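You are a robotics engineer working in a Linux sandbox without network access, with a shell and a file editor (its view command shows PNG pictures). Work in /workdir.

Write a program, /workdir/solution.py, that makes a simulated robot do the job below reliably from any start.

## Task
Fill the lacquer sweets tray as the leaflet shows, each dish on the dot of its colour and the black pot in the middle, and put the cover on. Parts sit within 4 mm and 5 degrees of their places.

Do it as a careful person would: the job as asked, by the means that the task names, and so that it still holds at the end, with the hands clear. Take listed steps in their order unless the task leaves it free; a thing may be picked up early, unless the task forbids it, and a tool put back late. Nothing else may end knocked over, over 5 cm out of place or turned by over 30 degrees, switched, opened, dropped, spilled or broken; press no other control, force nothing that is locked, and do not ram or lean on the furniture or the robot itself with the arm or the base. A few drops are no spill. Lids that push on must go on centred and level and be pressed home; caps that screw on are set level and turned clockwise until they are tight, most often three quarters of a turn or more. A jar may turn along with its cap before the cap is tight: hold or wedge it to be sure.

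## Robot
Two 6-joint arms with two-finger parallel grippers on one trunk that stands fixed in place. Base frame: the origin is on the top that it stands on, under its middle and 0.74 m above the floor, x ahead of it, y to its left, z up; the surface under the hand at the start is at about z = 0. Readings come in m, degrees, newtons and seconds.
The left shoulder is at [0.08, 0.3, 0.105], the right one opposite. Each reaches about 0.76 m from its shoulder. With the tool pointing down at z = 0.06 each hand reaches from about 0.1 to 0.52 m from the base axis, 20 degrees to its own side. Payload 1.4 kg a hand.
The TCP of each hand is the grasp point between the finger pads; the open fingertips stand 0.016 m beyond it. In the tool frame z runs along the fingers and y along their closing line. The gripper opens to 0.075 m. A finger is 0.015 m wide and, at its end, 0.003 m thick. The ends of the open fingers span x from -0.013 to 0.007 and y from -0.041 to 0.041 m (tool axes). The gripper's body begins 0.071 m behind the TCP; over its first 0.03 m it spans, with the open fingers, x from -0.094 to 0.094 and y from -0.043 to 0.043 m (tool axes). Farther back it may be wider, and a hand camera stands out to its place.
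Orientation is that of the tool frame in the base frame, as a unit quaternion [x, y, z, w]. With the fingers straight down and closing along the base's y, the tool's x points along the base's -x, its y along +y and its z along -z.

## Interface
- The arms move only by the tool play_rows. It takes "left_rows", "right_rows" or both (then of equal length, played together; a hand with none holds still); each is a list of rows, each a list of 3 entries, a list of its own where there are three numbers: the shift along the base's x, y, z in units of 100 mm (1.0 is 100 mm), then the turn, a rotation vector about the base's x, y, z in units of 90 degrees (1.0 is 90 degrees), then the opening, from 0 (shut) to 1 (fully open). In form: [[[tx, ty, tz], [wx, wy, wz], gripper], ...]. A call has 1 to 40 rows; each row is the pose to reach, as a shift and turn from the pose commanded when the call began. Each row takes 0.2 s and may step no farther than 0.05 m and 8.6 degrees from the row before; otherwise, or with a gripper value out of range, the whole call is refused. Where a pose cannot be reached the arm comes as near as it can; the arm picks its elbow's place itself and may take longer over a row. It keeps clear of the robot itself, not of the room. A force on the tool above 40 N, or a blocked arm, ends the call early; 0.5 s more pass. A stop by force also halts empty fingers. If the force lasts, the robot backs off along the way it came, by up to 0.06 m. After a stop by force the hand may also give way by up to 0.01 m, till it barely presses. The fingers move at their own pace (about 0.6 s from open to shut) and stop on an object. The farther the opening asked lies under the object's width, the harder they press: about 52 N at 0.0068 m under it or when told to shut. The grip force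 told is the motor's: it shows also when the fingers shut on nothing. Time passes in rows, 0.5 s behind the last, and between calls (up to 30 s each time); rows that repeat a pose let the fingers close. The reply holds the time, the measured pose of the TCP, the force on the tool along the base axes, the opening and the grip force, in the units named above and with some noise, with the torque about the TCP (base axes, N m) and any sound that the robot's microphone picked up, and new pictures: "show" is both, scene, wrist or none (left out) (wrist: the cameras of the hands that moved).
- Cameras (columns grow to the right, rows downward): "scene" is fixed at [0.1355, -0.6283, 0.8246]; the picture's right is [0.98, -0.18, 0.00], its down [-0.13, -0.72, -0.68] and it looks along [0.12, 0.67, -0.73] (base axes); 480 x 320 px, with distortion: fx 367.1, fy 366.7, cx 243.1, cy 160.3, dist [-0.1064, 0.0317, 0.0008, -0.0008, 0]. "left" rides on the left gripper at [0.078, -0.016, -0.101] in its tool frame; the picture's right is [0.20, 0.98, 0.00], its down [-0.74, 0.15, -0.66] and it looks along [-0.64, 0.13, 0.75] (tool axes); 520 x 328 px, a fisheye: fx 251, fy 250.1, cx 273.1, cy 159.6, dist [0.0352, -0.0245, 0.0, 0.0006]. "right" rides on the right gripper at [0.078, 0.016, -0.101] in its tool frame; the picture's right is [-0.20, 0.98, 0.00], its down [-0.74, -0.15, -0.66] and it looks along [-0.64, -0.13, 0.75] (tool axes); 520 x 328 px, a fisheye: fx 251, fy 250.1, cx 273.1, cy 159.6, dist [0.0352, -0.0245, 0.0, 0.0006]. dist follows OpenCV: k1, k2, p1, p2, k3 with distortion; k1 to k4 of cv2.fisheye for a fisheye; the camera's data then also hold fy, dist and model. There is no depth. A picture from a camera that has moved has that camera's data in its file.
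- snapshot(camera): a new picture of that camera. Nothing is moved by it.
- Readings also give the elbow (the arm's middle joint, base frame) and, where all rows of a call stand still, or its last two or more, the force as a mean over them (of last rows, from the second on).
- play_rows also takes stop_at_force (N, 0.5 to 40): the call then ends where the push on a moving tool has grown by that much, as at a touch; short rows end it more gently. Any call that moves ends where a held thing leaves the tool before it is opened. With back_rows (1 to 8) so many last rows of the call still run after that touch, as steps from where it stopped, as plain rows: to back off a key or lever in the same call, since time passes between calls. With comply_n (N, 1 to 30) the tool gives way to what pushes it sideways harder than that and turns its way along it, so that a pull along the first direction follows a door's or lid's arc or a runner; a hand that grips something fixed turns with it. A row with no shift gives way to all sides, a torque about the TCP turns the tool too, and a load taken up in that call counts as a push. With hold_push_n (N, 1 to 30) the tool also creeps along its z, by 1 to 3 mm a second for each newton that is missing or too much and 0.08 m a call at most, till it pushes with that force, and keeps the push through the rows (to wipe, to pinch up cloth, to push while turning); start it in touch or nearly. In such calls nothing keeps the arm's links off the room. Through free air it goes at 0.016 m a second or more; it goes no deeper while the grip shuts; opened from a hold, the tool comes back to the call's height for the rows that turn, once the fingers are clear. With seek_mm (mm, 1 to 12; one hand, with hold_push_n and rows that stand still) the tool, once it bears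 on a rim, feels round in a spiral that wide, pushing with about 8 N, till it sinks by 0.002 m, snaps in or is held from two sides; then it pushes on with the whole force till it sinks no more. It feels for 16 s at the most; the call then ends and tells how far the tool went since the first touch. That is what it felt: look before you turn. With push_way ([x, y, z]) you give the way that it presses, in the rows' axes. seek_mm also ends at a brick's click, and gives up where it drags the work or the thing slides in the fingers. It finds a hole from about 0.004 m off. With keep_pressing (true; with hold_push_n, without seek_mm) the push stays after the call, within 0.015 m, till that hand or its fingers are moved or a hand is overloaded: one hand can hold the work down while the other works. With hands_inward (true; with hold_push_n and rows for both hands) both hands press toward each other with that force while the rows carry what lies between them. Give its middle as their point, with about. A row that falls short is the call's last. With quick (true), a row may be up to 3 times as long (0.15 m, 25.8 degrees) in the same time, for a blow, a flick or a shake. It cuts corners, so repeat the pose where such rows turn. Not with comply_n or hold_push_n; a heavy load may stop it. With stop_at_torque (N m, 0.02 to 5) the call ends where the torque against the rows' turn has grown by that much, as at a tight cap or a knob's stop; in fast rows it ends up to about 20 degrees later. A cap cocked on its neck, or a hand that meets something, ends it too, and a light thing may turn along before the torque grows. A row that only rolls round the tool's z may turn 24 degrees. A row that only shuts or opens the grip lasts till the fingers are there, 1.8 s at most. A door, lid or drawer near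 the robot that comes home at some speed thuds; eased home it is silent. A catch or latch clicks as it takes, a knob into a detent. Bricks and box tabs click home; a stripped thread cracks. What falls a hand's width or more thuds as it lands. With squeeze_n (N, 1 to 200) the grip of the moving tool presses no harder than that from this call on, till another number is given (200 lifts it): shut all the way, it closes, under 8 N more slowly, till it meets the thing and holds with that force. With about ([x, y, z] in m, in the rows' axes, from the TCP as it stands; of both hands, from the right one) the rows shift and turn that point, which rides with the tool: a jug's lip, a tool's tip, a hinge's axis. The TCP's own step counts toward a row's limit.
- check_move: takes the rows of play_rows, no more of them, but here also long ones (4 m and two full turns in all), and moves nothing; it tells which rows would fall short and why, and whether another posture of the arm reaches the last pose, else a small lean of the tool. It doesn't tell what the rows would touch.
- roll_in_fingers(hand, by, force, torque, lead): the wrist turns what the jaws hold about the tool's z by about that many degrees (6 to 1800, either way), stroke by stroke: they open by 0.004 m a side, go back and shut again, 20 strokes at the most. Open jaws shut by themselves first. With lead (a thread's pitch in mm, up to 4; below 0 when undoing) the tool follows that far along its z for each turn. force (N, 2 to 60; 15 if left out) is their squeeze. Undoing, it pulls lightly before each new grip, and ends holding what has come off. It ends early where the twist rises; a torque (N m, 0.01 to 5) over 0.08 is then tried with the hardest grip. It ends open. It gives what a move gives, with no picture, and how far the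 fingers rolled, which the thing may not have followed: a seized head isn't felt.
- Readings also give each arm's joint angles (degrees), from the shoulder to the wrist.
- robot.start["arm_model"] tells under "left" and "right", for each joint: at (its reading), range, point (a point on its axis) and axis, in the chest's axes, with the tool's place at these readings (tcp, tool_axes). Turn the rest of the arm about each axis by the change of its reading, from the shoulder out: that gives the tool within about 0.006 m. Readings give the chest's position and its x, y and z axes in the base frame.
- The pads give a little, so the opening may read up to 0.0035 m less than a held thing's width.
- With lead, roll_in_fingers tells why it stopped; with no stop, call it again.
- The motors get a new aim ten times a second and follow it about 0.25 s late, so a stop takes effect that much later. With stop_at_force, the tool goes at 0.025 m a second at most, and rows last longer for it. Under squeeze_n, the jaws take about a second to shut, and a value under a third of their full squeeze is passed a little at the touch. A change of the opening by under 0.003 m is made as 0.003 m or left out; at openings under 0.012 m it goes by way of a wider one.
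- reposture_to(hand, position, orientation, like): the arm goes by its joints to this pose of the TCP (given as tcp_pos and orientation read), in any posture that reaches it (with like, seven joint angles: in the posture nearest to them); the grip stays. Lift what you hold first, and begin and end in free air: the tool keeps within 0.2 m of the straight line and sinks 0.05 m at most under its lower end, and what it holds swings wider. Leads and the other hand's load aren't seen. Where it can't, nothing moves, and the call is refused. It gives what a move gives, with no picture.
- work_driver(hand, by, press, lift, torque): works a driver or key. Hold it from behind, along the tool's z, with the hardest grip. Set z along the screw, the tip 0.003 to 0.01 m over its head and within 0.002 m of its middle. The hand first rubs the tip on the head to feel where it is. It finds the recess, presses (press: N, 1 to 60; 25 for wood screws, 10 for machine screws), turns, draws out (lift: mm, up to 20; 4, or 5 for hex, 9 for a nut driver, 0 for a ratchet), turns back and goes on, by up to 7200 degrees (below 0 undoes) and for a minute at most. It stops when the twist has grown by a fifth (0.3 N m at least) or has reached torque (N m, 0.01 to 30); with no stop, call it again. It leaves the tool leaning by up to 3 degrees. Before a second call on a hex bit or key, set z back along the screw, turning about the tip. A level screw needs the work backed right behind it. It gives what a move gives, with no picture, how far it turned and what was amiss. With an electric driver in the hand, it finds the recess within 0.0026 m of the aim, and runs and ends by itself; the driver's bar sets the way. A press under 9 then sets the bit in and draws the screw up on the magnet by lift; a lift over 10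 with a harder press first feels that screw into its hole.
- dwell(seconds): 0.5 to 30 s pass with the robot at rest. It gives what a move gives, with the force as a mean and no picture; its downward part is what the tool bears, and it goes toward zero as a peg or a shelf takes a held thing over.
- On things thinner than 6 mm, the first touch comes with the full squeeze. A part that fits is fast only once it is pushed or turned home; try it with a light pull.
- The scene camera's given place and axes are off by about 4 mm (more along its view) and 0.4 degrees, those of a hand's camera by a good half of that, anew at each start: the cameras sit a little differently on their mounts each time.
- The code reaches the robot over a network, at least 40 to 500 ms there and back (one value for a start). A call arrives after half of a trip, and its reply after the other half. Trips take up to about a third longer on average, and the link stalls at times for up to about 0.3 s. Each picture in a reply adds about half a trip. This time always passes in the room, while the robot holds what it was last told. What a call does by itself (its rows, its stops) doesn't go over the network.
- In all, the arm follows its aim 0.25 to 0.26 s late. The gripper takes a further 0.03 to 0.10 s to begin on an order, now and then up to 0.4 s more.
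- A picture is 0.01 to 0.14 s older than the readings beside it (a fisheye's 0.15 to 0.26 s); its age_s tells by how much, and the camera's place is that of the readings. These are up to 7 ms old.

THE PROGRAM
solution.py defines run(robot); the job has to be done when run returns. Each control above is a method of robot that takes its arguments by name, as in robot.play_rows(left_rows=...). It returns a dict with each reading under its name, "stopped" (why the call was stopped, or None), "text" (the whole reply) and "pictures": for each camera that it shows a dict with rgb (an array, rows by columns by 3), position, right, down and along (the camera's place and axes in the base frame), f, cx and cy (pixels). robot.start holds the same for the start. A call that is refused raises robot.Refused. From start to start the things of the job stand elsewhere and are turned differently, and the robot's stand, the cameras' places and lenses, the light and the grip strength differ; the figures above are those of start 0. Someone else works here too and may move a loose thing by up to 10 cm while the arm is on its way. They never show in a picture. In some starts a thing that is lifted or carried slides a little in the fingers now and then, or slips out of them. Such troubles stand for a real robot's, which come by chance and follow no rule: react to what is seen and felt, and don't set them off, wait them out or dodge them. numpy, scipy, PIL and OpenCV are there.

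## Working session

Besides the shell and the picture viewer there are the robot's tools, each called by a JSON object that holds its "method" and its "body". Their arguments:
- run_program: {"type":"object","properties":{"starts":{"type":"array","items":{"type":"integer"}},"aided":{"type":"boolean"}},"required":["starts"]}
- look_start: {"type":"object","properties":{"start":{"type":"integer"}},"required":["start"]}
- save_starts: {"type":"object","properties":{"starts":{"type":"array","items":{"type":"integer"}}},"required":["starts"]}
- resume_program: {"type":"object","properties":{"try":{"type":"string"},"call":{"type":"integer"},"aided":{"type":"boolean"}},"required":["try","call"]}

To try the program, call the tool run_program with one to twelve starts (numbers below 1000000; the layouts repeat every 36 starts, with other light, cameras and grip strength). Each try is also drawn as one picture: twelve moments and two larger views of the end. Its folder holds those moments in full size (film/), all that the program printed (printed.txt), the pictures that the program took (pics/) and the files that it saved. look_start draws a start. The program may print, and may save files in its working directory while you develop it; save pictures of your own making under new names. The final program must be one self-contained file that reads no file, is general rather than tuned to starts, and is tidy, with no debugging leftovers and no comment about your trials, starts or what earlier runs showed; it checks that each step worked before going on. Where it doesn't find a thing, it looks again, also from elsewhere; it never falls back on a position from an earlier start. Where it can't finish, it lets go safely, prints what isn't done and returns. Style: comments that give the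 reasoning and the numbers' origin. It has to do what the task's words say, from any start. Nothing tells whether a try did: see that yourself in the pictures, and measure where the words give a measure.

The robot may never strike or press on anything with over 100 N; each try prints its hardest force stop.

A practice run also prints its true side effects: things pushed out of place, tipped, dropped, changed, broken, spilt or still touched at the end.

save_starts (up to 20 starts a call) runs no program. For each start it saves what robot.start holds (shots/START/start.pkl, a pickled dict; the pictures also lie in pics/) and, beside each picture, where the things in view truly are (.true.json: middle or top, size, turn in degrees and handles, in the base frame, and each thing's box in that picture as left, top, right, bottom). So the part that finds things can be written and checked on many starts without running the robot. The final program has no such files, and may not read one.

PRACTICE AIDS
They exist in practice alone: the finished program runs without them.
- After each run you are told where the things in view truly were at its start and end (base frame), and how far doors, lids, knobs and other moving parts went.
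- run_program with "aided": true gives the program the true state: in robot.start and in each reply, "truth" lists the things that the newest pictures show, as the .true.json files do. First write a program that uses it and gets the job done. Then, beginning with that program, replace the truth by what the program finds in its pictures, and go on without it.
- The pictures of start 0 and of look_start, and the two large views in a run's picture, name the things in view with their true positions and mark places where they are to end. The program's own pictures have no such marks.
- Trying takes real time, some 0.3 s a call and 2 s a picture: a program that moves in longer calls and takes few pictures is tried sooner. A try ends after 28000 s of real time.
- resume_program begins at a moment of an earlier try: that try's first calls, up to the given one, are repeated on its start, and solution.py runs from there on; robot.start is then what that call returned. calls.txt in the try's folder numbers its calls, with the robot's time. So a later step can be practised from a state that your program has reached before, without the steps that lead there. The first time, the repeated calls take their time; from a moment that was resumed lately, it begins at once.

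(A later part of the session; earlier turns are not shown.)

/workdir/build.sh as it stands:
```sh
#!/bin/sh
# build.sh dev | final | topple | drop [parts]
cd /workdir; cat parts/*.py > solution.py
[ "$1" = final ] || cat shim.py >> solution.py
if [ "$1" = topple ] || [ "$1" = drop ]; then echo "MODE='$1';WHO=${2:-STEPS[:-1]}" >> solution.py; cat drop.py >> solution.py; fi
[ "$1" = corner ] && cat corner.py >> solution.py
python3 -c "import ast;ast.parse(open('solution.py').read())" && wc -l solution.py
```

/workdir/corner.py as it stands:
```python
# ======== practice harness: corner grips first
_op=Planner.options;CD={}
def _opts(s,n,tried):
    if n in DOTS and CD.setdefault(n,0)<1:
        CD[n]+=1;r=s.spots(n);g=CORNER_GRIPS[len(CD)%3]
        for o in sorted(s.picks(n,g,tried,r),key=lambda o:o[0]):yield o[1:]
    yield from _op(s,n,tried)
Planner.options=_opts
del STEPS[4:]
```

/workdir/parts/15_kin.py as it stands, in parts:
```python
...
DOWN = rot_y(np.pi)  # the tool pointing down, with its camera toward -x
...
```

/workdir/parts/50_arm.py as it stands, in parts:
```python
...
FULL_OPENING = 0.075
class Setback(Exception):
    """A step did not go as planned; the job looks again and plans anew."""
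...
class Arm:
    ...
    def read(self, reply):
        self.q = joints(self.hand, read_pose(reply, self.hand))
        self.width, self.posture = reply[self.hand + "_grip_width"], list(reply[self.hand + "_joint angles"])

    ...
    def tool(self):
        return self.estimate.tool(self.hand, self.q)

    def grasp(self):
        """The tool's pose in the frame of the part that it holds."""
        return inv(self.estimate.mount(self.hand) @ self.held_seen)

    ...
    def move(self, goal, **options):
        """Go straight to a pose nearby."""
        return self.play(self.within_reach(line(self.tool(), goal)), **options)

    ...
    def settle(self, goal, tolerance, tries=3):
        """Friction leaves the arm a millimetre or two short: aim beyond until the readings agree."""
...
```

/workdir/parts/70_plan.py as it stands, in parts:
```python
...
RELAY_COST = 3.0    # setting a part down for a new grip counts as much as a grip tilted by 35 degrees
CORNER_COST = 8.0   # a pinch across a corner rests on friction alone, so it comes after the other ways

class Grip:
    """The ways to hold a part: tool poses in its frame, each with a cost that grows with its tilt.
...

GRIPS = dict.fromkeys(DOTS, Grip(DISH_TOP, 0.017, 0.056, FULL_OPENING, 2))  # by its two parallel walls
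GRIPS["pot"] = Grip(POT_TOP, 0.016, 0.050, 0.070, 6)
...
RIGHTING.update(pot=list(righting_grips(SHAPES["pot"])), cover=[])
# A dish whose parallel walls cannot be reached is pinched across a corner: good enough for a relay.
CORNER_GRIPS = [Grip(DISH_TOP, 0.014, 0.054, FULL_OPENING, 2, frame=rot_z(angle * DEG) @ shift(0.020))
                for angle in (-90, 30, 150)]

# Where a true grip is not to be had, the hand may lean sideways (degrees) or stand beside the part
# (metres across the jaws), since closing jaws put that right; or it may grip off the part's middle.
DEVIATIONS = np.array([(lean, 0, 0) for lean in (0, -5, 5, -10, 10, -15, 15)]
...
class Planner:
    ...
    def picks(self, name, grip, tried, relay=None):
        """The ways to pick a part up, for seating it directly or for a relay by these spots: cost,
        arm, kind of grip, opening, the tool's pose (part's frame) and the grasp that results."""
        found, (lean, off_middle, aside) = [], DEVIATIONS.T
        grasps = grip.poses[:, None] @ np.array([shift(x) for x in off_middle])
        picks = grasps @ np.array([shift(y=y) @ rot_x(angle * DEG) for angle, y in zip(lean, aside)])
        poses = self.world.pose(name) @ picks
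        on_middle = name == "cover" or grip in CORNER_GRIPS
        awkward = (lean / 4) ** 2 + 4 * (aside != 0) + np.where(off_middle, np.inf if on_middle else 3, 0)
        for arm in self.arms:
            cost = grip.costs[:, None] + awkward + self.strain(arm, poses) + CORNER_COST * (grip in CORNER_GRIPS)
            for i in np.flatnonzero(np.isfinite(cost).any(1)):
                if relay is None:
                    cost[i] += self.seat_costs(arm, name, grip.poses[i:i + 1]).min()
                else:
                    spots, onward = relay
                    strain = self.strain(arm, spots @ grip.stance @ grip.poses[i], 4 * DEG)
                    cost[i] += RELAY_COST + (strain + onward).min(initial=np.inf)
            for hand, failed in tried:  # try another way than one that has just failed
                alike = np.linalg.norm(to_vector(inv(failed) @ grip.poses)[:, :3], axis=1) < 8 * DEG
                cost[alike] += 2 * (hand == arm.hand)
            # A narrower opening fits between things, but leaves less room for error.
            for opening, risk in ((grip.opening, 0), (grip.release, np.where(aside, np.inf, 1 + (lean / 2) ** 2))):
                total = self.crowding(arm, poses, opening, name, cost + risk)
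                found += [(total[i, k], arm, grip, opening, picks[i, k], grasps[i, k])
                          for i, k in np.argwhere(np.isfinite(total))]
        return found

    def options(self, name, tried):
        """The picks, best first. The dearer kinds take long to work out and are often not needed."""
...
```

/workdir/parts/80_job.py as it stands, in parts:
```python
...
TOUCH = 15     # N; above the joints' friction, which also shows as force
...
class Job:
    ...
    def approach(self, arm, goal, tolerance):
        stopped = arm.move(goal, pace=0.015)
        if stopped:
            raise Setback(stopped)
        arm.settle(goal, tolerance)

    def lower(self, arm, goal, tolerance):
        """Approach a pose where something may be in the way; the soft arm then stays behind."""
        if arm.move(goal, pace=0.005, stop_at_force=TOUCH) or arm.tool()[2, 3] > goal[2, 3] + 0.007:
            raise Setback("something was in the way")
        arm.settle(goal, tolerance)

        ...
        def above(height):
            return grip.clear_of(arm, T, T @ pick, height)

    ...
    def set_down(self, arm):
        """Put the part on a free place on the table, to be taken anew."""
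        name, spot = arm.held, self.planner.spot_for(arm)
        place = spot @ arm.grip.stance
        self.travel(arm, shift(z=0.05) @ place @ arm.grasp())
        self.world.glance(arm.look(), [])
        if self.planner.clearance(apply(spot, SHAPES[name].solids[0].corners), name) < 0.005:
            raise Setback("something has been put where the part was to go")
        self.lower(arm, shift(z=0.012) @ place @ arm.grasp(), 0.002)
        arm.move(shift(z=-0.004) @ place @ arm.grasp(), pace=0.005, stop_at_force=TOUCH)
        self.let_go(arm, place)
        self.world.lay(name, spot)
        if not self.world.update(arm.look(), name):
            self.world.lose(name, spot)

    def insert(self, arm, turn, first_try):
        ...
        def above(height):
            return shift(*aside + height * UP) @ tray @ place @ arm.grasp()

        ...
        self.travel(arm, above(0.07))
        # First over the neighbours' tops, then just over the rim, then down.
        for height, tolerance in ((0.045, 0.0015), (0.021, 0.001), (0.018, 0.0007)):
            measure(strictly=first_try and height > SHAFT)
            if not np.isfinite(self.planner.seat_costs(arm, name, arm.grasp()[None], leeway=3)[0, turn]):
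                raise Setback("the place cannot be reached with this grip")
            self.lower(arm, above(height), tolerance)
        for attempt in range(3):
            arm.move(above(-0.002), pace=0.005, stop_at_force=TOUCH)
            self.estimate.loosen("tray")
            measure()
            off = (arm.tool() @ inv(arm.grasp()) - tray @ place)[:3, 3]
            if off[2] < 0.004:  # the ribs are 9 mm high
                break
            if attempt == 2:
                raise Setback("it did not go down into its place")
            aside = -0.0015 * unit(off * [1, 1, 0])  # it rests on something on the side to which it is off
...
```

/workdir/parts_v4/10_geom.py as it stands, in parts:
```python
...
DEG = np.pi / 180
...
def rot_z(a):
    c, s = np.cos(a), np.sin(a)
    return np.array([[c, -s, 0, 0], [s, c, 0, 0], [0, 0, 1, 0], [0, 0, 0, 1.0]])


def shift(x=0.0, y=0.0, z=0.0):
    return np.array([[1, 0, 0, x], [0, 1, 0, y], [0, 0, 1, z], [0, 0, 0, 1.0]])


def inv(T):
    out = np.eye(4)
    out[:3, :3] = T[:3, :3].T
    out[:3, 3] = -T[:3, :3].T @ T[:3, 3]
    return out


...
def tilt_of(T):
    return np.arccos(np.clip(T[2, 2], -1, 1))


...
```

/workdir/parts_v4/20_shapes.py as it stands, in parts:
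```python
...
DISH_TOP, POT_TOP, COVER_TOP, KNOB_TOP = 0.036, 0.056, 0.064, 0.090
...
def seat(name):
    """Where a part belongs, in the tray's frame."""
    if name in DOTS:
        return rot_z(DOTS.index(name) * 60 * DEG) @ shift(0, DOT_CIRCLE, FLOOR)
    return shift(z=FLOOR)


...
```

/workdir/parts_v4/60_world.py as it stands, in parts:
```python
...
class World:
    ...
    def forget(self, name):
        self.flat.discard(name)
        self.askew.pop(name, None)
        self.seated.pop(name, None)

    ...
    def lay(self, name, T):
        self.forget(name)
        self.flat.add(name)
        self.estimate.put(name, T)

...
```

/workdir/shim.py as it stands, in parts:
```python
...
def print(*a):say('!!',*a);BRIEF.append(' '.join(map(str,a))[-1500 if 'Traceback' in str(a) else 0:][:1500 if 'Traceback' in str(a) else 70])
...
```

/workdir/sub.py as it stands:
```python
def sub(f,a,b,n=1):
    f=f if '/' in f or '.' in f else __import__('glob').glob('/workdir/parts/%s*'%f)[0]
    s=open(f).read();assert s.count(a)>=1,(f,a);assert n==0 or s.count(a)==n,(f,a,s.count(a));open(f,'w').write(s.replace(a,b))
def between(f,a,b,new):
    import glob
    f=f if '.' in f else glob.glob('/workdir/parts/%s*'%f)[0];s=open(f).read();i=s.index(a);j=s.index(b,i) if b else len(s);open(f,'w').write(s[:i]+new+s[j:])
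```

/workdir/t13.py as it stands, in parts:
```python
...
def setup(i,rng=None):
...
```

{"method": "run_program", "body": {"starts": [11,12,13], "aided": true}}

```text
start 11: the program ran to its end; ended at 336 s after 235 calls; force stops 0; side effects: none; picture: runs/020_start11/film.png
truly, at the start (base frame, m): lacquer sweets tray middle [0.423, 0.205, 0.012], turned 8.0 degrees; red sweets dish middle [0.279, 0.539, 0.018], turned 132.0 degrees; yellow sweets dish middle [0.23, 0.214, 0.018], turned 69.0 degrees; green sweets dish middle [0.518, 0.543, 0.018], turned -31.0 degrees; orange sweets dish middle [0.208, 0.369, 0.018], turned 4.0 degrees; blue sweets dish middle [0.116, 0.053, 0.018], turned -113.0 degrees; white sweets dish middle [0.095, 0.474, 0.018], turned -1.0 degrees; melon seed pot middle [0.456, 0.432, 0.028], turned -155.0 degrees; lacquer cover middle [0.436, -0.077, 0.045], turned -79.0 degrees
truly, at the end (base frame, m): lacquer sweets tray middle [0.423, 0.205, 0.012], turned 8.0 degrees; red sweets dish middle [0.414, 0.262, 0.026], turned 8.0 degrees; yellow sweets dish middle [0.369, 0.228, 0.026], turned 68.0 degrees; green sweets dish middle [0.518, 0.543, 0.018], turned -31.0 degrees; orange sweets dish middle [0.43, 0.147, 0.026], turned -172.0 degrees; blue sweets dish middle [0.116, 0.053, 0.018], turned -113.0 degrees; white sweets dish middle [0.095, 0.474, 0.018], turned -1.0 degrees; melon seed pot middle [0.456, 0.432, 0.028], turned -155.0 degrees; lacquer cover middle [0.436, -0.077, 0.045], turned -79.0 degrees
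red: the red has moved
orange: it slipped out of the fingers
Traceback (most recent call last):
  File "solution.py", line 1958, in run
    try:JOB=Job(REC);JOB.do()
                     ~~~~~~^^
  File "solution.py", line 1866, in do
    if not self.bring(name):
           ~~~~~~~~~~^^^^^^
  File "solution.py", line 1831, in bring
    self.locate(name)
    ~~~~~~~~~~~^^^^^^
  File "solution.py", line 1682, in locate
    self.survey(turn)
    ~~~~~~~~~~~^^^^^^
  File "solution.py", line 1905, in g
    if before:before(s,*a,**k)
              ~~~~~~^^^^^^^^^^
  File "solution.py", line 1953, in _lim
    if SV[1]>3:raise Abort('too many surveys')
               ^^^^^^^^^^^^^^^^^^^^^^^^^^^^^^^
<run_path>.Abort: too many surveys

cpu 34 real 464

start 12: the program ran to its end; ended at 417 s after 275 calls; force stops 0; side effects: none; picture: runs/020_start12/film.png
truly, at the start (base frame, m): lacquer sweets tray middle [0.338, 0.013, 0.012], turned -87.0 degrees; red sweets dish middle [0.575, 0.245, 0.018], turned -18.0 degrees; yellow sweets dish middle [0.151, 0.045, 0.018], turned 2.0 degrees; green sweets dish middle [0.33, 0.279, 0.018], turned -45.0 degrees; orange sweets dish middle [0.518, 0.115, 0.018], turned 118.0 degrees; blue sweets dish middle [0.188, -0.234, 0.018], turned 104.0 degrees; white sweets dish middle [0.187, 0.432, 0.018], turned -12.0 degrees; melon seed pot middle [0.469, 0.236, 0.028], turned -112.0 degrees; lacquer cover middle [0.416, -0.298, 0.045], turned -82.0 degrees; leaflet middle [0.732, -0.091, 0.133], turned -86.0 degrees
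truly, at the end (base frame, m): lacquer sweets tray middle [0.338, 0.013, 0.012], turned -87.0 degrees; red sweets dish middle [0.396, 0.017, 0.026], turned -87.0 degrees; yellow sweets dish middle [0.364, 0.065, 0.026], turned -27.0 degrees; green sweets dish middle [0.33, 0.279, 0.018], turned -45.0 degrees; orange sweets dish middle [0.28, 0.011, 0.026], turned 93.0 degrees; blue sweets dish middle [0.188, -0.234, 0.018], turned 104.0 degrees; white sweets dish middle [0.187, 0.432, 0.018], turned -12.0 degrees; melon seed pot middle [0.398, 0.118, 0.029], turned -114.0 degrees; lacquer cover middle [0.416, -0.298, 0.045], turned -82.0 degrees
red: something was in the way
red: it slipped out of the fingers
orange: something was in the way
orange: it slipped out of the fingers
Traceback (most recent call last):
  File "solution.py", line 1958, in run
    try:JOB=Job(REC);JOB.do()
                     ~~~~~~^^
  File "solution.py", line 1866, in do
    if not self.bring(name):
           ~~~~~~~~~~^^^^^^
  File "solution.py", line 1831, in bring
    self.locate(name)
    ~~~~~~~~~~~^^^^^^
  File "solution.py", line 1682, in locate
    self.survey(turn)
    ~~~~~~~~~~~^^^^^^
  File "solution.py", line 1905, in g
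    if before:before(s,*a,**k)
              ~~~~~~^^^^^^^^^^
  File "solution.py", line 1953, in _lim
    if SV[1]>3:raise Abort('too many surveys')
               ^^^^^^^^^^^^^^^^^^^^^^^^^^^^^^^
<run_path>.Abort: too many surveys

cpu 45 real 569

start 13: the program ran to its end; ended at 440 s after 230 calls; force stops 0; side effects: none; picture: runs/020_start13/film.png
truly, at the start (base frame, m): lacquer sweets tray middle [0.36, -0.1, 0.012], turned -90.0 degrees; red sweets dish middle [0.129, 0.086, 0.018], turned -91.0 degrees; yellow sweets dish middle [0.355, -0.289, 0.018], turned 174.0 degrees; green sweets dish middle [0.349, 0.298, 0.018], turned -131.0 degrees; orange sweets dish middle [0.17, -0.06, 0.018], turned -53.0 degrees; blue sweets dish middle [0.203, -0.503, 0.018], turned 141.0 degrees; white sweets dish middle [0.22, 0.259, 0.018], turned -35.0 degrees; melon seed pot middle [0.333, 0.103, 0.028], turned -141.0 degrees; lacquer cover middle [0.422, -0.441, 0.045], turned -179.0 degrees; leaflet middle [0.734, -0.086, 0.133], turned -80.0 degrees
truly, at the end (base frame, m): lacquer sweets tray middle [0.36, -0.1, 0.012], turned -90.0 degrees; red sweets dish middle [0.418, -0.101, 0.026], turned -90.0 degrees; yellow sweets dish middle [0.388, -0.049, 0.026], turned -30.0 degrees; green sweets dish middle [0.349, 0.298, 0.018], turned -131.0 degrees; orange sweets dish middle [0.301, -0.101, 0.026], turned 90.0 degrees; blue sweets dish middle [0.203, -0.503, 0.018], turned 141.0 degrees; white sweets dish middle [0.22, 0.259, 0.018], turned -35.0 degrees; melon seed pot middle [0.333, 0.103, 0.028], turned -141.0 degrees; lacquer cover middle [0.422, -0.441, 0.045], turned -179.0 degrees
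Traceback (most recent call last):
  File "solution.py", line 1958, in run
    try:JOB=Job(REC);JOB.do()
                     ~~~~~~^^
  File "solution.py", line 1866, in do
    if not self.bring(name):
           ~~~~~~~~~~^^^^^^
  File "solution.py", line 1831, in bring
    self.locate(name)
    ~~~~~~~~~~~^^^^^^
  File "solution.py", line 1682, in locate
    self.survey(turn)
    ~~~~~~~~~~~^^^^^^
  File "solution.py", line 1905, in g
    if before:before(s,*a,**k)
              ~~~~~~^^^^^^^^^^
  File "solution.py", line 1953, in _lim
    if SV[1]>3:raise Abort('too many surveys')
               ^^^^^^^^^^^^^^^^^^^^^^^^^^^^^^^
<run_path>.Abort: too many surveys

cpu 35 real 569
```

```bash
cd /workdir && for s in 11 12 13; do echo S$s; grep -v 'glance\|settled\|track\|in seat\|held vs' runs/020_start$s/diag.txt | grep -v "stop_at_force': 15} stopped: None" | awk '/Traceback/{exit} {print}' | cut -c1-165 | sed 's/  */ /g'; done
```

```text
S11
 33 42 survey red[277.8 542.7] yellow[229.0 213.0] green MISSING orange[206.3 369.0] blue MISSING white MISSING pot MISSING cover[434.3 -77.4] tray[423.6 203.6] l
 35 67 == pick yellow left tilt 0 lean 0 open 75 CORNER dev [ 0.0] at [229.0 213.0 0.0] ptilt 0 q [-31.8 -11.9 135.4 56.5 0.0 48.3]
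 42 80 play left {'squeeze_n': 30} stopped: None width 54.1 F [ -3.2 2.2 -0.3] 
 43 80 in hand FRESH sup 0.91 amt 101 [ -0.1 -1.0 0.5][ -0.7 1.1 -0.5]
 44 82 == set down yellow
 49 90 play left {'stop_at_force': 15} stopped: stopped in row 4 (left hand): the fo width 53.7 F [ -0.2 1.2 1.2] [ 0.2 -0.1 -0.3][ 1.9 -0.7 -6.1]
 53 94 == pick yellow left tilt 0 lean 0 open 75 dev [ 0.0] at [217.1 76.9 0.0] ptilt 0 q [-60.2 10.2 114.3 55.5 0.0 39.4]
 63 108 play left {'squeeze_n': 30} stopped: None width 55.8 F [ -0.2 0.9 0.3] 
 64 108 in hand FRESH sup 0.83 amt 135 [ -0.5 -1.5 -0.3][ -0.7 -0.2 -2.3]
 65 110 == insert yellow
 81 129 ** inspect yellow seated TRUE [ 1.1 0.5 0.5] yaw 0 tilt 0
 82 129 == pick red left tilt 0 lean 0 open 75 CORNER dev [ 0.0] at [276.9 543.0 0.0] ptilt 0 q [ 51.1 17.3 104.7 58.0 -0.0 -51.7]
 86 138 find red False sup 0.90 amt 112 match 0.80 [ 1.9 -1.1 134.4][223.4 499.7 0.6]
 86 138 RELAID red [ -0.2 -1.7 1.7][ 5.3 69.0 0.6]
 86 138 !! red: the red has moved
 87 138 == pick red left tilt 0 lean 0 open 75 dev [ 0.0] at [224.1 499.1 0.0] ptilt 0 q [ 59.2 2.3 123.2 54.5 -0.0 -75.8]
 94 150 play left {'squeeze_n': 30} stopped: None width 55.8 F [ -0.2 -0.9 0.2] 
 95 150 in hand FRESH sup 0.67 amt 111 [ -0.1 -1.3 0.2][ -0.7 0.5 -2.1]
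 96 152 == insert red
114 174 ** inspect red seated TRUE [ -1.0 -0.5 0.5] yaw 0 tilt 0
115 174 == pick orange left tilt 0 lean 0 open 75 CORNER dev [ 0.0] at [206.3 369.3 0.0] ptilt 0 q [ 3.4 -25.4 144.2 61.3 0.0 89.9]
123 188 play left {'squeeze_n': 30} stopped: None width 42.8 F [ 0.2 -1.0 0.1] 
124 188 in hand FRESH sup 0.90 amt 138 [ -1.0 0.5 -1.0][ 5.1 0.3 -1.3]
125 190 !! orange: it slipped out of the fingers
130 198 find orange True sup 0.88 amt 142 match 0.71 [ 0.3 -0.9 2.0][204.2 404.4 0.0]
131 198 == pick orange left tilt 0 lean 0 open 75 dev [ 0.0] at [203.3 403.8 0.0] ptilt 0 q [ 29.9 -9.6 134.3 55.3 0.0 27.8]
138 211 play left {'squeeze_n': 30} stopped: None width 55.8 F [ -0.4 -0.9 -0.1] 
139 211 in hand FRESH sup 0.82 amt 136 [ -0.3 -0.7 0.4][ -1.8 0.5 -0.8]
140 212 == set down orange
144 220 play left {'stop_at_force': 15} stopped: stopped in row 5 (left hand): the fo width 55.8 F [ -1.7 -1.3 0.7] [ -0.0 -0.1 -0.3][ -0.4 -0.7 -4.1]
148 224 == pick orange left tilt 0 lean 0 open 75 dev [ 0.0] at [243.4 400.0 0.0] ptilt 0 q [ 39.5 -9.7 134.3 55.3 -0.0 -81.2]
157 241 play left {'squeeze_n': 30} stopped: None width 55.8 F [ 1.3 2.7 0.5] 
158 241 in hand FRESH sup 0.77 amt 124 [ -0.1 -1.3 -0.1][ -0.3 0.5 -1.1]
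159 242 == insert orange
174 262 ** inspect orange seated TRUE [ 1.1 0.2 0.5] yaw 0 tilt 0
204 299 survey red[412.5 261.6] yellow[366.6 225.7] green MISSING orange[428.7 146.3] blue MISSING white MISSING pot MISSING cover[434.3 -77.3] tray[420.6 204.0] l
235 336 survey red[412.5 261.6] yellow[366.6 225.7] green MISSING orange[428.7 146.3] blue MISSING white MISSING pot MISSING cover[434.3 -77.3] tray[420.6 204.0] l
S12
 33 40 survey red[580.5 247.3] yellow[151.4 45.1] green MISSING orange[523.1 114.5] blue MISSING white MISSING pot MISSING cover[417.1 -298.9] tray[340.3 13.5] 
 35 68 == pick yellow left tilt 0 lean 0 open 75 CORNER dev [ 0.0] at [151.4 45.1 0.0] ptilt 0 q [-74.4 4.4 120.2 55.4 0.0 73.4]
 42 82 play left {'squeeze_n': 30} stopped: None width 52.6 F [ 1.5 -3.3 3.4] 
 43 82 in hand FRESH sup 0.62 amt 70 [ -0.6 -0.6 0.7][ -3.1 2.2 0.2]
 44 84 == set down yellow
 52 101 == pick yellow left tilt 0 lean 0 open 75 dev [ 0.0] at [244.3 249.3 0.0] ptilt 0 q [-27.5 -16.0 139.1 56.9 0.0 92.5]
 59 118 play left {'squeeze_n': 30} stopped: None width 55.6 F [ -1.5 0.6 0.7] 
 60 118 in hand FRESH sup 0.85 amt 140 [ -0.3 -0.6 0.3][ -1.4 0.8 0.1]
 61 119 == insert yellow
 77 138 ** inspect yellow seated TRUE [ -0.4 -0.1 0.5] yaw 0 tilt 0
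 78 138 == pick red left tilt 15 lean 0 open 75 CORNER dev [ 0.0] at [579.5 247.2 0.0] ptilt 0 q [ -4.0 56.8 39.1 73.1 10.2 42.3]
 86 152 play left {'squeeze_n': 30} stopped: None width 54.0 F [ 10.1 -0.8 2.2] 
 87 152 in hand FRESH sup 0.63 amt 86 [ -0.6 -0.8 -0.2][ -1.3 -0.0 -0.2]
 88 154 == set down red
 91 158 play left {'stop_at_force': 15} stopped: stopped in row 4 (left hand): the fo width 53.6 F [ -7.6 1.0 1.4] [ 1.2 -1.7 0.4][-11.7 -4.4 -41.9]
 91 158 !! red: something was in the way
 92 160 == set down red
 93 164 !! red: it slipped out of the fingers
 98 172 find red True sup 0.42 amt 52 match 0.91 [ 80.9 160.6 1.8][394.0 342.4 30.6]
 99 172 == pick red left tilt 0 lean 0 open 75 dev [ 0.0] at [394.0 342.4 30.6] ptilt 179 q [ 1.0 21.1 100.0 58.2 -0.9 54.5]
107 188 play left {'squeeze_n': 30} stopped: None width 55.6 F [ 6.2 0.3 3.8] 
108 188 in hand FRESH sup 0.95 amt 90 [ 0.0 -0.2 0.6][ 0.5 0.9 -2.3]
109 189 == set down red
111 195 in hand sup 0.88 amt 83 [ -0.0 -0.5 0.1][ 0.1 -0.0 0.2]
118 205 find red True sup 0.99 amt 85 match 0.97 [-63.4 80.5 -78.7][419.8 358.2 25.1]
118 205 RELAID red [-91.5 2.8 -3.2][ -3.6 -26.3 25.1]
119 205 == pick red left tilt 0 lean 0 open 75 dev [ 0.0] at [419.8 358.2 25.1] ptilt 91 q [ 13.3 30.9 81.9 68.7 -0.5 -62.9]
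128 221 play left {'squeeze_n': 30} stopped: None width 35.6 F [ -3.5 -1.5 0.2] 
129 221 in hand FRESH sup 0.97 amt 57 [ -0.2 0.4 0.3][ 0.7 0.6 -0.7]
130 223 == set down red
132 226 in hand sup 0.97 amt 57 [ -0.1 0.0 0.1][ -0.1 0.0 0.2]
139 236 == pick red left tilt 5 lean 0 open 75 dev [ 0.0] at [434.3 352.2 0.0] ptilt 0 q [ 4.2 24.4 94.6 62.2 4.9 103.7]
147 252 play left {'squeeze_n': 30} stopped: None width 55.6 F [ 1.3 1.4 3.5] 
148 252 in hand FRESH sup 0.73 amt 121 [ -0.3 -0.3 0.7][ -1.1 0.8 0.2]
149 254 == insert red
162 270 ** inspect red seated TRUE [ -1.0 -0.1 0.5] yaw 0 tilt 0
163 270 == pick orange left tilt 15 lean 0 open 75 CORNER dev [ 0.0] at [521.8 113.7 0.0] ptilt 0 q [-20.5 59.8 33.4 77.0 -11.4 -48.7]
173 287 play left {'squeeze_n': 30} stopped: None width 44.8 F [ 7.2 -2.9 5.3] 
174 287 in hand FRESH sup 0.83 amt 137 [ -0.4 -0.8 -0.4][ 0.6 0.8 -0.7]
175 288 == set down orange
178 294 play left {'stop_at_force': 15} stopped: stopped in row 4 (left hand): the fo width 44.6 F [ -6.7 1.5 0.3] [ 0.7 -0.2 0.6][-10.5 2.8 -41.5]
178 294 !! orange: something was in the way
179 295 == set down orange
182 299 in hand sup 0.78 amt 129 [ -0.1 4.4 -0.2][ 0.2 0.2 0.0]
183 301 !! orange: it slipped out of the fingers
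188 308 find orange True sup 0.91 amt 104 match 0.74 [ -1.3 0.1 118.3][445.4 207.2 -3.7]
189 308 == pick orange left tilt 0 lean 0 open 75 dev [ 0.0] at [443.8 207.9 0.0] ptilt 0 q [-17.5 35.8 78.0 66.2 0.0 43.9]
197 322 play left {'squeeze_n': 30} stopped: None width 55.6 F [ -5.4 1.4 0.7] 
198 322 in hand FRESH sup 0.91 amt 147 [ -0.6 -1.0 -0.1][ -0.8 0.7 -0.9]
199 324 == insert orange
214 342 ** inspect orange seated TRUE [ 1.0 -0.2 0.5] yaw 0 tilt 0
244 380 survey red[395.8 15.4] yellow[363.8 64.0] green MISSING orange[279.6 8.7] blue MISSING white MISSING pot MISSING cover[416.8 -300.2] tray[337.7 12.0] 
275 417 survey red[395.8 15.4] yellow[363.8 64.0] green MISSING orange[279.6 8.7] blue MISSING white MISSING pot MISSING cover[416.8 -300.2] tray[337.7 12.0] 
S13
 33 51 survey red[126.5 86.5] yellow[354.4 -293.5] green MISSING orange[168.5 -62.6] blue MISSING white MISSING pot MISSING cover[422.6 -445.1] tray[360.0 -101.6
 34 51 == pick yellow right tilt 5 lean 0 open 75 CORNER dev [ 0.0] at [354.4 -293.5 0.0] ptilt 0 q [ 1.7 8.0 115.4 52.0 -1.9 -22.5]
 41 91 play right {'squeeze_n': 30} stopped: None width 50.3 F [ 1.5 0.3 -0.4] 
 42 91 in hand FRESH sup 0.62 amt 76 [ 0.8 0.4 -0.4][ -1.7 -0.1 2.0]
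 43 94 == set down yellow
 47 104 play right {'stop_at_force': 15} stopped: stopped in row 5 (right hand): the f width 49.5 F [ 1.2 0.5 3.7] [ -0.0 0.3 -0.2][ -0.4 -1.1 -3.7]
 51 109 == pick yellow right tilt 0 lean 0 open 75 dev [ 0.0] at [244.7 -301.2 0.0] ptilt 0 q [ 11.3 -13.4 137.2 56.2 -0.0 -68.4]
 59 127 play right {'squeeze_n': 30} stopped: None width 55.8 F [ -2.8 0.1 0.2] 
 60 127 in hand FRESH sup 0.86 amt 140 [ 0.7 -0.3 0.5][ -1.8 -1.2 0.2]
 61 130 == insert yellow
 75 152 ** inspect yellow seated TRUE [ -1.8 0.8 0.5] yaw 0 tilt 0
 77 159 == pick red left tilt 0 lean 0 open 75 CORNER dev [ 0.0] at [126.3 87.4 0.0] ptilt 0 q [-76.4 -4.1 128.8 55.3 0.0 44.8]
 85 178 play left {'squeeze_n': 30} stopped: None width 53.0 F [ 0.7 0.2 2.7] 
 86 178 in hand FRESH sup 0.51 amt 61 [ -0.4 -0.4 -1.3][ -1.2 0.2 -0.1]
 87 180 == set down red
 91 190 play left {'stop_at_force': 15} stopped: stopped in row 5 (left hand): the fo width 51.9 F [ -2.1 3.8 1.2] [ -0.2 -0.8 0.4][ -1.5 1.4 -4.7]
 97 200 == pick red right tilt 0 lean 0 open 75 dev [ 0.0] at [221.8 123.3 0.0] ptilt 0 q [ 74.1 43.9 64.4 71.7 -0.0 -85.5]
105 220 play right {'squeeze_n': 30} stopped: None width 55.8 F [ -0.2 0.3 0.1] 
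106 220 in hand FRESH sup 0.71 amt 117 [ 0.7 -0.7 -0.4][ 0.0 -0.6 -2.6]
107 222 == insert red
124 247 ** inspect red seated TRUE [ 1.0 -0.2 0.5] yaw 0 tilt 0
126 254 == pick orange left tilt 0 lean 0 open 75 CORNER dev [ 0.0] at [167.8 -62.3 0.0] ptilt 0 q [-81.5 31.2 84.6 64.2 0.0 61.0]
134 272 play left {'squeeze_n': 30} stopped: None width 48.4 F [ 0.1 0.2 -0.2] 
135 272 in hand FRESH sup 0.87 amt 139 [ -0.8 -0.5 -0.7][ 1.0 2.0 -3.8]
136 275 == set down orange
145 295 == pick orange right tilt 0 lean 0 open 75 dev [ 0.0] at [167.4 74.9 0.0] ptilt 0 q [ 68.1 28.2 89.9 61.9 0.0 88.5]
153 314 play right {'squeeze_n': 30} stopped: None width 55.8 F [ 1.1 4.6 4.3] 
154 314 in hand FRESH sup 0.86 amt 140 [ 0.5 -0.6 0.4][ 0.7 -0.9 -2.2]
155 316 == insert orange
157 321 in hand sup 0.80 amt 128 [ 0.1 -1.3 0.2][ 0.5 0.1 5.0]
168 337 ** inspect orange seated TRUE [ -1.0 0.8 0.5] yaw 0 tilt 0
199 390 survey red[416.8 -101.7] yellow[387.8 -51.3] green MISSING orange[300.4 -101.7] blue MISSING white MISSING pot MISSING cover[422.0 -444.1] tray[358.6 -101.
230 439 survey red[416.8 -101.7] yellow[387.8 -51.3] green MISSING orange[300.4 -101.7] blue MISSING white MISSING pot MISSING cover[422.0 -444.1] tray[358.6 -101.
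```

```bash
cd /workdir && python3 - <<'E'
from sub import *
between('70','# A dish whose parallel walls cannot','\n# Where a true grip','''CORNER_GRIPS = [corner_grip(angle * DEG) for angle in (-90, 30, 150)]
''')
sub('70','''GRIPS = dict.fromkeys''','''def corner_grip(bearing):
    """A pinch across a corner of a dish, for a relay when its parallel walls cannot be reached.
    It holds by friction alone, and worse the more the pads' edges hang over the dish's wide side:
    in an upright hand they do so by 10 degrees on the camera's side and by 47 on the other."""
    grip = Grip(DISH_TOP, 0.014, 0.054, FULL_OPENING, 2, frame=rot_z(bearing) @ shift(0.020))
    across, _, forth = (inv(grip.frame) @ grip.poses)[:, 0, :3].T
    overhang = np.where(across < 0, 10, 47) + np.arcsin(forth) / DEG
    grip.costs += CORNER_COST + (np.maximum(overhang, 0) / 12) ** 2
    return grip


GRIPS = dict.fromkeys''')
sub('70','''CORNER_COST = 8.0   # a pinch across a corner rests on friction alone, so it comes after the other ways''','''CORNER_COST = 12.0  # a pinch across a corner comes after all other ways''')
sub('70',''' + CORNER_COST * (grip in CORNER_GRIPS)''','')
between('80','''    def lower(self''','''        arm.settle(goal, tolerance)

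    # ------------------------------------------------------------ looking''','''    def press_on(self, arm, goal):
        """Go slowly till something is in the way; tell whether it was. The joints' friction can
        trip the force stop too as they change direction, but only once."""
        return all(arm.move(goal, pace=0.005, stop_at_force=TOUCH) for _ in range(2))

    def lower(self, arm, goal, tolerance):
        """Approach a pose where something may be in the way; the soft arm then stays behind."""
        if self.press_on(arm, goal) or arm.tool()[2, 3] > goal[2, 3] + 0.007:
            raise Setback("something was in the way")
''')
sub('80','''        arm.move(shift(z=-0.004) @ place @ arm.grasp(), pace=0.005, stop_at_force=TOUCH)''','''        self.press_on(arm, shift(z=-0.003) @ place @ arm.grasp())''')
sub('80','''            arm.move(above(-0.002), pace=0.005, stop_at_force=TOUCH)''','''            self.press_on(arm, above(-0.002))''')
E
cat > t58.py <<'E'
# which picks exist for a lone dish, by place and yaw?
exec(open('t13.py').read().split("if __name__")[0])
w,arms,pl=setup(10)
for n in ('red','yellow','green','orange','white'):w.forget(n);w.seated[n]=seat(n)
for x,y in eval(sys.argv[1]):
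    o='%.2f %.2f '%(x,y)
    for yaw in range(3,360,45):
        w.lay('blue',shift(x,y)@rot_z(yaw*DEG));r=next(pl.options('blue',[]),None)
        o+='  ---  ' if r is None else ' %s%s%3d '%(r[0].hand[0],'C' if r[1] in CORNER_GRIPS else ' ',tilt_of(r[4]@DOWN)/DEG)+('*' if r[1] in CORNER_GRIPS and (inv(r[1].frame)@r[4])[0,0]>0 else ' ')
    print(o,flush=True)
E
export OMP_NUM_THREADS=1; python3 t58.py "[(.179,-.306),(.16,-.30),(.15,-.22),(.07,-.15),(.03,-.47)]" > /tmp/a.txt & python3 t58.py "[(.62,-.45),(.6,0),(.62,.55),(.3,.68),(.09,0.)]" >/tmp/b.txt; wait; cat /tmp/a.txt /tmp/b.txt
```

```text
0.18 -0.31  r  25   r  10   l  40   r   0   r  25   r   0   l  40   r  10  
0.16 -0.30  r  34   r  25   rC 25   r  25   r  34   r  25   rC 10   r  25  
0.15 -0.22  r  10   l  40   r   4   r  25   r   0   l  40   r   4   r  25  
0.07 -0.15  rC 19   l  35   r  10   rC  4   rC  4   l  35   rC  4   rC  4  
0.03 -0.47  r   0   r   0   r   0   r   0   r  10   r   4   r   4   r  10  
0.62 -0.45  r  30   r  25   r  44   r  30   r  30   r  25   r  44   r  30  
0.60 0.00  r  40   lC 35 * l  45   l  40   r  40   lC 35 * l  45   l  40  
0.62 0.55  l  40   l  40   l  25   l  40   l  40   l  40   l  25   lC 35 *
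0.30 0.68  l   0   l   4   l   0   l   0   l   0   l   4   l   0   l   0  
0.09 0.00  l  14   l  35   lC 14   r  35   l  14   l  35   lC 10   r  35  
```

```bash
cd /workdir && ./build.sh dev
```

```text
1982 solution.py
```

{"method": "run_program", "body": {"starts": [10,0,16,11,15,18], "aided": true}}

```text
start 10: the program ran to its end; ended at 476 s after 308 calls; force stops 0; side effects: none; picture: runs/021_start10/film.png
truly, at the start (base frame, m): lacquer sweets tray middle [0.357, 0.117, 0.012], turned -88.0 degrees; red sweets dish middle [0.555, 0.39, 0.018], turned 165.0 degrees; yellow sweets dish middle [0.161, -0.003, 0.018], turned -155.0 degrees; green sweets dish middle [0.362, 0.337, 0.018], turned 96.0 degrees; orange sweets dish middle [0.564, 0.103, 0.018], turned 76.0 degrees; blue sweets dish middle [0.263, -0.272, 0.018], turned 93.0 degrees; white sweets dish middle [0.16, 0.122, 0.018], turned -85.0 degrees; melon seed pot middle [0.554, 0.285, 0.028], turned -4.0 degrees; lacquer cover middle [0.464, -0.189, 0.045], turned -77.0 degrees; leaflet middle [0.739, 0.143, 0.133], turned -85.0 degrees
truly, at the end (base frame, m): lacquer sweets tray middle [0.358, 0.117, 0.012], turned -88.0 degrees; red sweets dish middle [0.416, 0.12, 0.026], turned -88.0 degrees; yellow sweets dish middle [0.385, 0.169, 0.026], turned -28.0 degrees; green sweets dish middle [0.327, 0.166, 0.026], turned 32.0 degrees; orange sweets dish middle [0.3, 0.116, 0.026], turned 92.0 degrees; blue sweets dish middle [0.331, 0.065, 0.026], turned 152.0 degrees; white sweets dish middle [0.389, 0.068, 0.026], turned -148.0 degrees; melon seed pot middle [0.357, 0.117, 0.036], turned -88.0 degrees; lacquer cover middle [0.358, 0.117,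 0.053], turned -88.0 degrees
The tray is filled and covered.
cpu 66 real 826

start 0: the program ran to its end; ended at 559 s after 303 calls; force stops 0; side effects: none; picture: runs/021_start0/film.png
truly, at the start (base frame, m): lacquer sweets tray middle [0.349, 0.096, 0.012], turned -87.0 degrees; red sweets dish middle [0.184, 0.213, 0.018], turned -88.0 degrees; yellow sweets dish middle [0.142, 0.032, 0.018], turned 138.0 degrees; green sweets dish middle [0.294, 0.319, 0.018], turned -100.0 degrees; orange sweets dish middle [0.44, 0.314, 0.018], turned -154.0 degrees; blue sweets dish middle [0.068, -0.151, 0.018], turned 24.0 degrees; white sweets dish middle [0.183, 0.416, 0.018], turned -77.0 degrees; melon seed pot middle [0.55, 0.141, 0.028], turned -99.0 degrees; lacquer cover middle [0.4, -0.198, 0.045], turned -112.0 degrees; leaflet middle [0.706, 0.05, 0.133], turned -93.0 degrees
truly, at the end (base frame, m): lacquer sweets tray middle [0.349, 0.096, 0.012], turned -87.0 degrees; red sweets dish middle [0.407, 0.1, 0.026], turned -86.0 degrees; yellow sweets dish middle [0.375, 0.149, 0.026], turned -27.0 degrees; green sweets dish middle [0.316, 0.144, 0.026], turned 34.0 degrees; orange sweets dish middle [0.291, 0.094, 0.026], turned 94.0 degrees; blue sweets dish middle [0.324, 0.043, 0.026], turned 153.0 degrees; white sweets dish middle [0.38, 0.047, 0.026], turned -146.0 degrees; melon seed pot middle [0.349, 0.097, 0.036], turned -87.0 degrees; lacquer cover middle [0.348, 0.095, 0.053], turned -27.0 degrees
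orange: the orange has moved
blue: the fingers did not close on the part
blue: it slipped out of the fingers
The tray is filled and covered.
cpu 70 real 924

start 16: the program ran to its end; ended at 614 s after 358 calls; force stops 0; side effects: none; picture: runs/021_start16/film.png
truly, at the start (base frame, m): lacquer sweets tray middle [0.387, -0.006, 0.012], turned -83.0 degrees; red sweets dish middle [0.471, 0.266, 0.018], turned 105.0 degrees; yellow sweets dish middle [0.158, -0.141, 0.018], turned 83.0 degrees; green sweets dish middle [0.41, 0.396, 0.018], turned 96.0 degrees; orange sweets dish middle [0.166, 0.046, 0.018], turned 110.0 degrees; blue sweets dish middle [0.172, -0.309, 0.018], turned 163.0 degrees; white sweets dish middle [0.293, 0.217, 0.018], turned 63.0 degrees; melon seed pot middle [0.167, 0.307, 0.028], turned -165.0 degrees; lacquer cover middle [0.446, -0.287, 0.045], turned -75.0 degrees; leaflet middle [0.722, 0.087, 0.133], turned -98.0 degrees
truly, at the end (base frame, m): lacquer sweets tray middle [0.387, -0.006, 0.012], turned -83.0 degrees; red sweets dish middle [0.445, 0.002, 0.026], turned -82.0 degrees; yellow sweets dish middle [0.409, 0.047, 0.026], turned -22.0 degrees; green sweets dish middle [0.353, 0.04, 0.026], turned 38.0 degrees; orange sweets dish middle [0.329, -0.012, 0.026], turned 98.0 degrees; blue sweets dish middle [0.364, -0.059, 0.026], turned 157.0 degrees; white sweets dish middle [0.422, -0.052, 0.026], turned -143.0 degrees; melon seed pot middle [0.388, -0.006, 0.036], turned 38.0 degrees; lacquer cover middle [0.446, -0.287, 0.045], turned -75.0 degrees
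orange: the orange has moved
pot: the pot is no longer there
Traceback (most recent call last):
  File "solution.py", line 1972, in run
    try:JOB=Job(REC);JOB.do()
                     ~~~~~~^^
  File "solution.py", line 1880, in do
    if not self.bring(name):
           ~~~~~~~~~~^^^^^^
  File "solution.py", line 1845, in bring
    self.locate(name)
    ~~~~~~~~~~~^^^^^^
  File "solution.py", line 1696, in locate
    self.survey(turn)
    ~~~~~~~~~~~^^^^^^
  File "solution.py", line 1919, in g
    if before:before(s,*a,**k)
              ~~~~~~^^^^^^^^^^
  File "solution.py", line 1967, in _lim
    if SV[1]>3:raise Abort('too many surveys')
               ^^^^^^^^^^^^^^^^^^^^^^^^^^^^^^^
<run_path>.Abort: too many surveys

cpu 97 real 1003

start 11: the program ran to its end; ended at 448 s after 302 calls; force stops 0; side effects: none; picture: runs/021_start11/film.png
truly, at the start (base frame, m): lacquer sweets tray middle [0.423, 0.205, 0.012], turned 8.0 degrees; red sweets dish middle [0.279, 0.539, 0.018], turned 132.0 degrees; yellow sweets dish middle [0.23, 0.214, 0.018], turned 69.0 degrees; green sweets dish middle [0.518, 0.543, 0.018], turned -31.0 degrees; orange sweets dish middle [0.208, 0.369, 0.018], turned 4.0 degrees; blue sweets dish middle [0.116, 0.053, 0.018], turned -113.0 degrees; white sweets dish middle [0.095, 0.474, 0.018], turned -1.0 degrees; melon seed pot middle [0.456, 0.432, 0.028], turned -155.0 degrees; lacquer cover middle [0.436, -0.077, 0.045], turned -79.0 degrees
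truly, at the end (base frame, m): lacquer sweets tray middle [0.423, 0.205, 0.012], turned 8.0 degrees; red sweets dish middle [0.415, 0.262, 0.026], turned 9.0 degrees; yellow sweets dish middle [0.369, 0.226, 0.026], turned 69.0 degrees; green sweets dish middle [0.376, 0.169, 0.026], turned 128.0 degrees; orange sweets dish middle [0.43, 0.147, 0.026], turned -172.0 degrees; blue sweets dish middle [0.478, 0.184, 0.026], turned -111.0 degrees; white sweets dish middle [0.468, 0.242, 0.026], turned -51.0 degrees; melon seed pot middle [0.423, 0.206, 0.036], turned 128.0 degrees; lacquer cover middle [0.424, 0.204, 0.053], turned -51.0 degrees
blue: the blue has moved
The tray is filled and covered.
cpu 62 real 781

start 15: the program ran to its end; ended at 507 s after 289 calls; force stops 0; side effects: none; picture: runs/021_start15/film.png
truly, at the start (base frame, m): lacquer sweets tray middle [0.361, -0.166, 0.012], turned -90.0 degrees; red sweets dish middle [0.365, 0.104, 0.018], turned -102.0 degrees; yellow sweets dish middle [0.206, -0.367, 0.018], turned -163.0 degrees; green sweets dish middle [0.569, 0.076, 0.018], turned 102.0 degrees; orange sweets dish middle [0.149, -0.077, 0.018], turned 114.0 degrees; blue sweets dish middle [0.205, -0.482, 0.018], turned -147.0 degrees; white sweets dish middle [0.09, 0.108, 0.018], turned -6.0 degrees; melon seed pot middle [0.534, -0.1, 0.028], turned 126.0 degrees; lacquer cover middle [0.472, -0.523, 0.045], turned 114.0 degrees; leaflet middle [0.73, -0.206, 0.133], turned -91.0 degrees
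truly, at the end (base frame, m): lacquer sweets tray middle [0.361, -0.166, 0.012], turned -90.0 degrees; red sweets dish middle [0.42, -0.167, 0.026], turned -90.0 degrees; yellow sweets dish middle [0.391, -0.116, 0.026], turned -30.0 degrees; green sweets dish middle [0.332, -0.116, 0.026], turned 30.0 degrees; orange sweets dish middle [0.303, -0.167, 0.026], turned 90.0 degrees; blue sweets dish middle [0.331, -0.216, 0.026], turned 149.0 degrees; white sweets dish middle [0.389, -0.217, 0.026], turned -150.0 degrees; melon seed pot middle [0.361, -0.166, 0.036], turned 30.0 degrees; lacquer cover middle [0.36, -0.167, 0.053], turned 150.0 degrees
red: it slipped out of the fingers
pot: the pot has moved
The tray is filled and covered.
cpu 64 real 818

start 18: the program ran to its end; ended at 441 s after 256 calls; force stops 0; side effects: none; picture: runs/021_start18/film.png
truly, at the start (base frame, m): lacquer sweets tray middle [0.326, 0.089, 0.012], turned -94.0 degrees; red sweets dish middle [0.249, 0.285, 0.018], turned 1.0 degrees; yellow sweets dish middle [0.296, -0.161, 0.018], turned -41.0 degrees; green sweets dish middle [0.384, 0.356, 0.018], turned -56.0 degrees; blue sweets dish middle [0.196, -0.309, 0.018], turned 166.0 degrees; white sweets dish middle [0.278, 0.4, 0.018], turned 106.0 degrees; melon seed pot middle [0.509, 0.105, 0.028], turned 70.0 degrees; lacquer cover middle [0.529, -0.265, 0.045], turned -126.0 degrees; leaflet middle [0.721, 0.155, 0.133], turned -84.0 degrees
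truly, at the end (base frame, m): lacquer sweets tray middle [0.325, 0.089, 0.012], turned -94.0 degrees; red sweets dish middle [0.384, 0.086, 0.026], turned -94.0 degrees; yellow sweets dish middle [0.357, 0.138, 0.026], turned -34.0 degrees; green sweets dish middle [0.299, 0.142, 0.026], turned 26.0 degrees; orange sweets dish middle [0.267, 0.095, 0.026], turned 86.0 degrees; blue sweets dish middle [0.291, 0.042, 0.026], turned 146.0 degrees; white sweets dish middle [0.35, 0.037, 0.026], turned -155.0 degrees; melon seed pot middle [0.326, 0.09, 0.036], turned 25.0 degrees; lacquer cover middle [0.325, 0.09, 0.053], turned -35.0 degrees
green: the green has moved
The tray is filled and covered.
cpu 58 real 753
```

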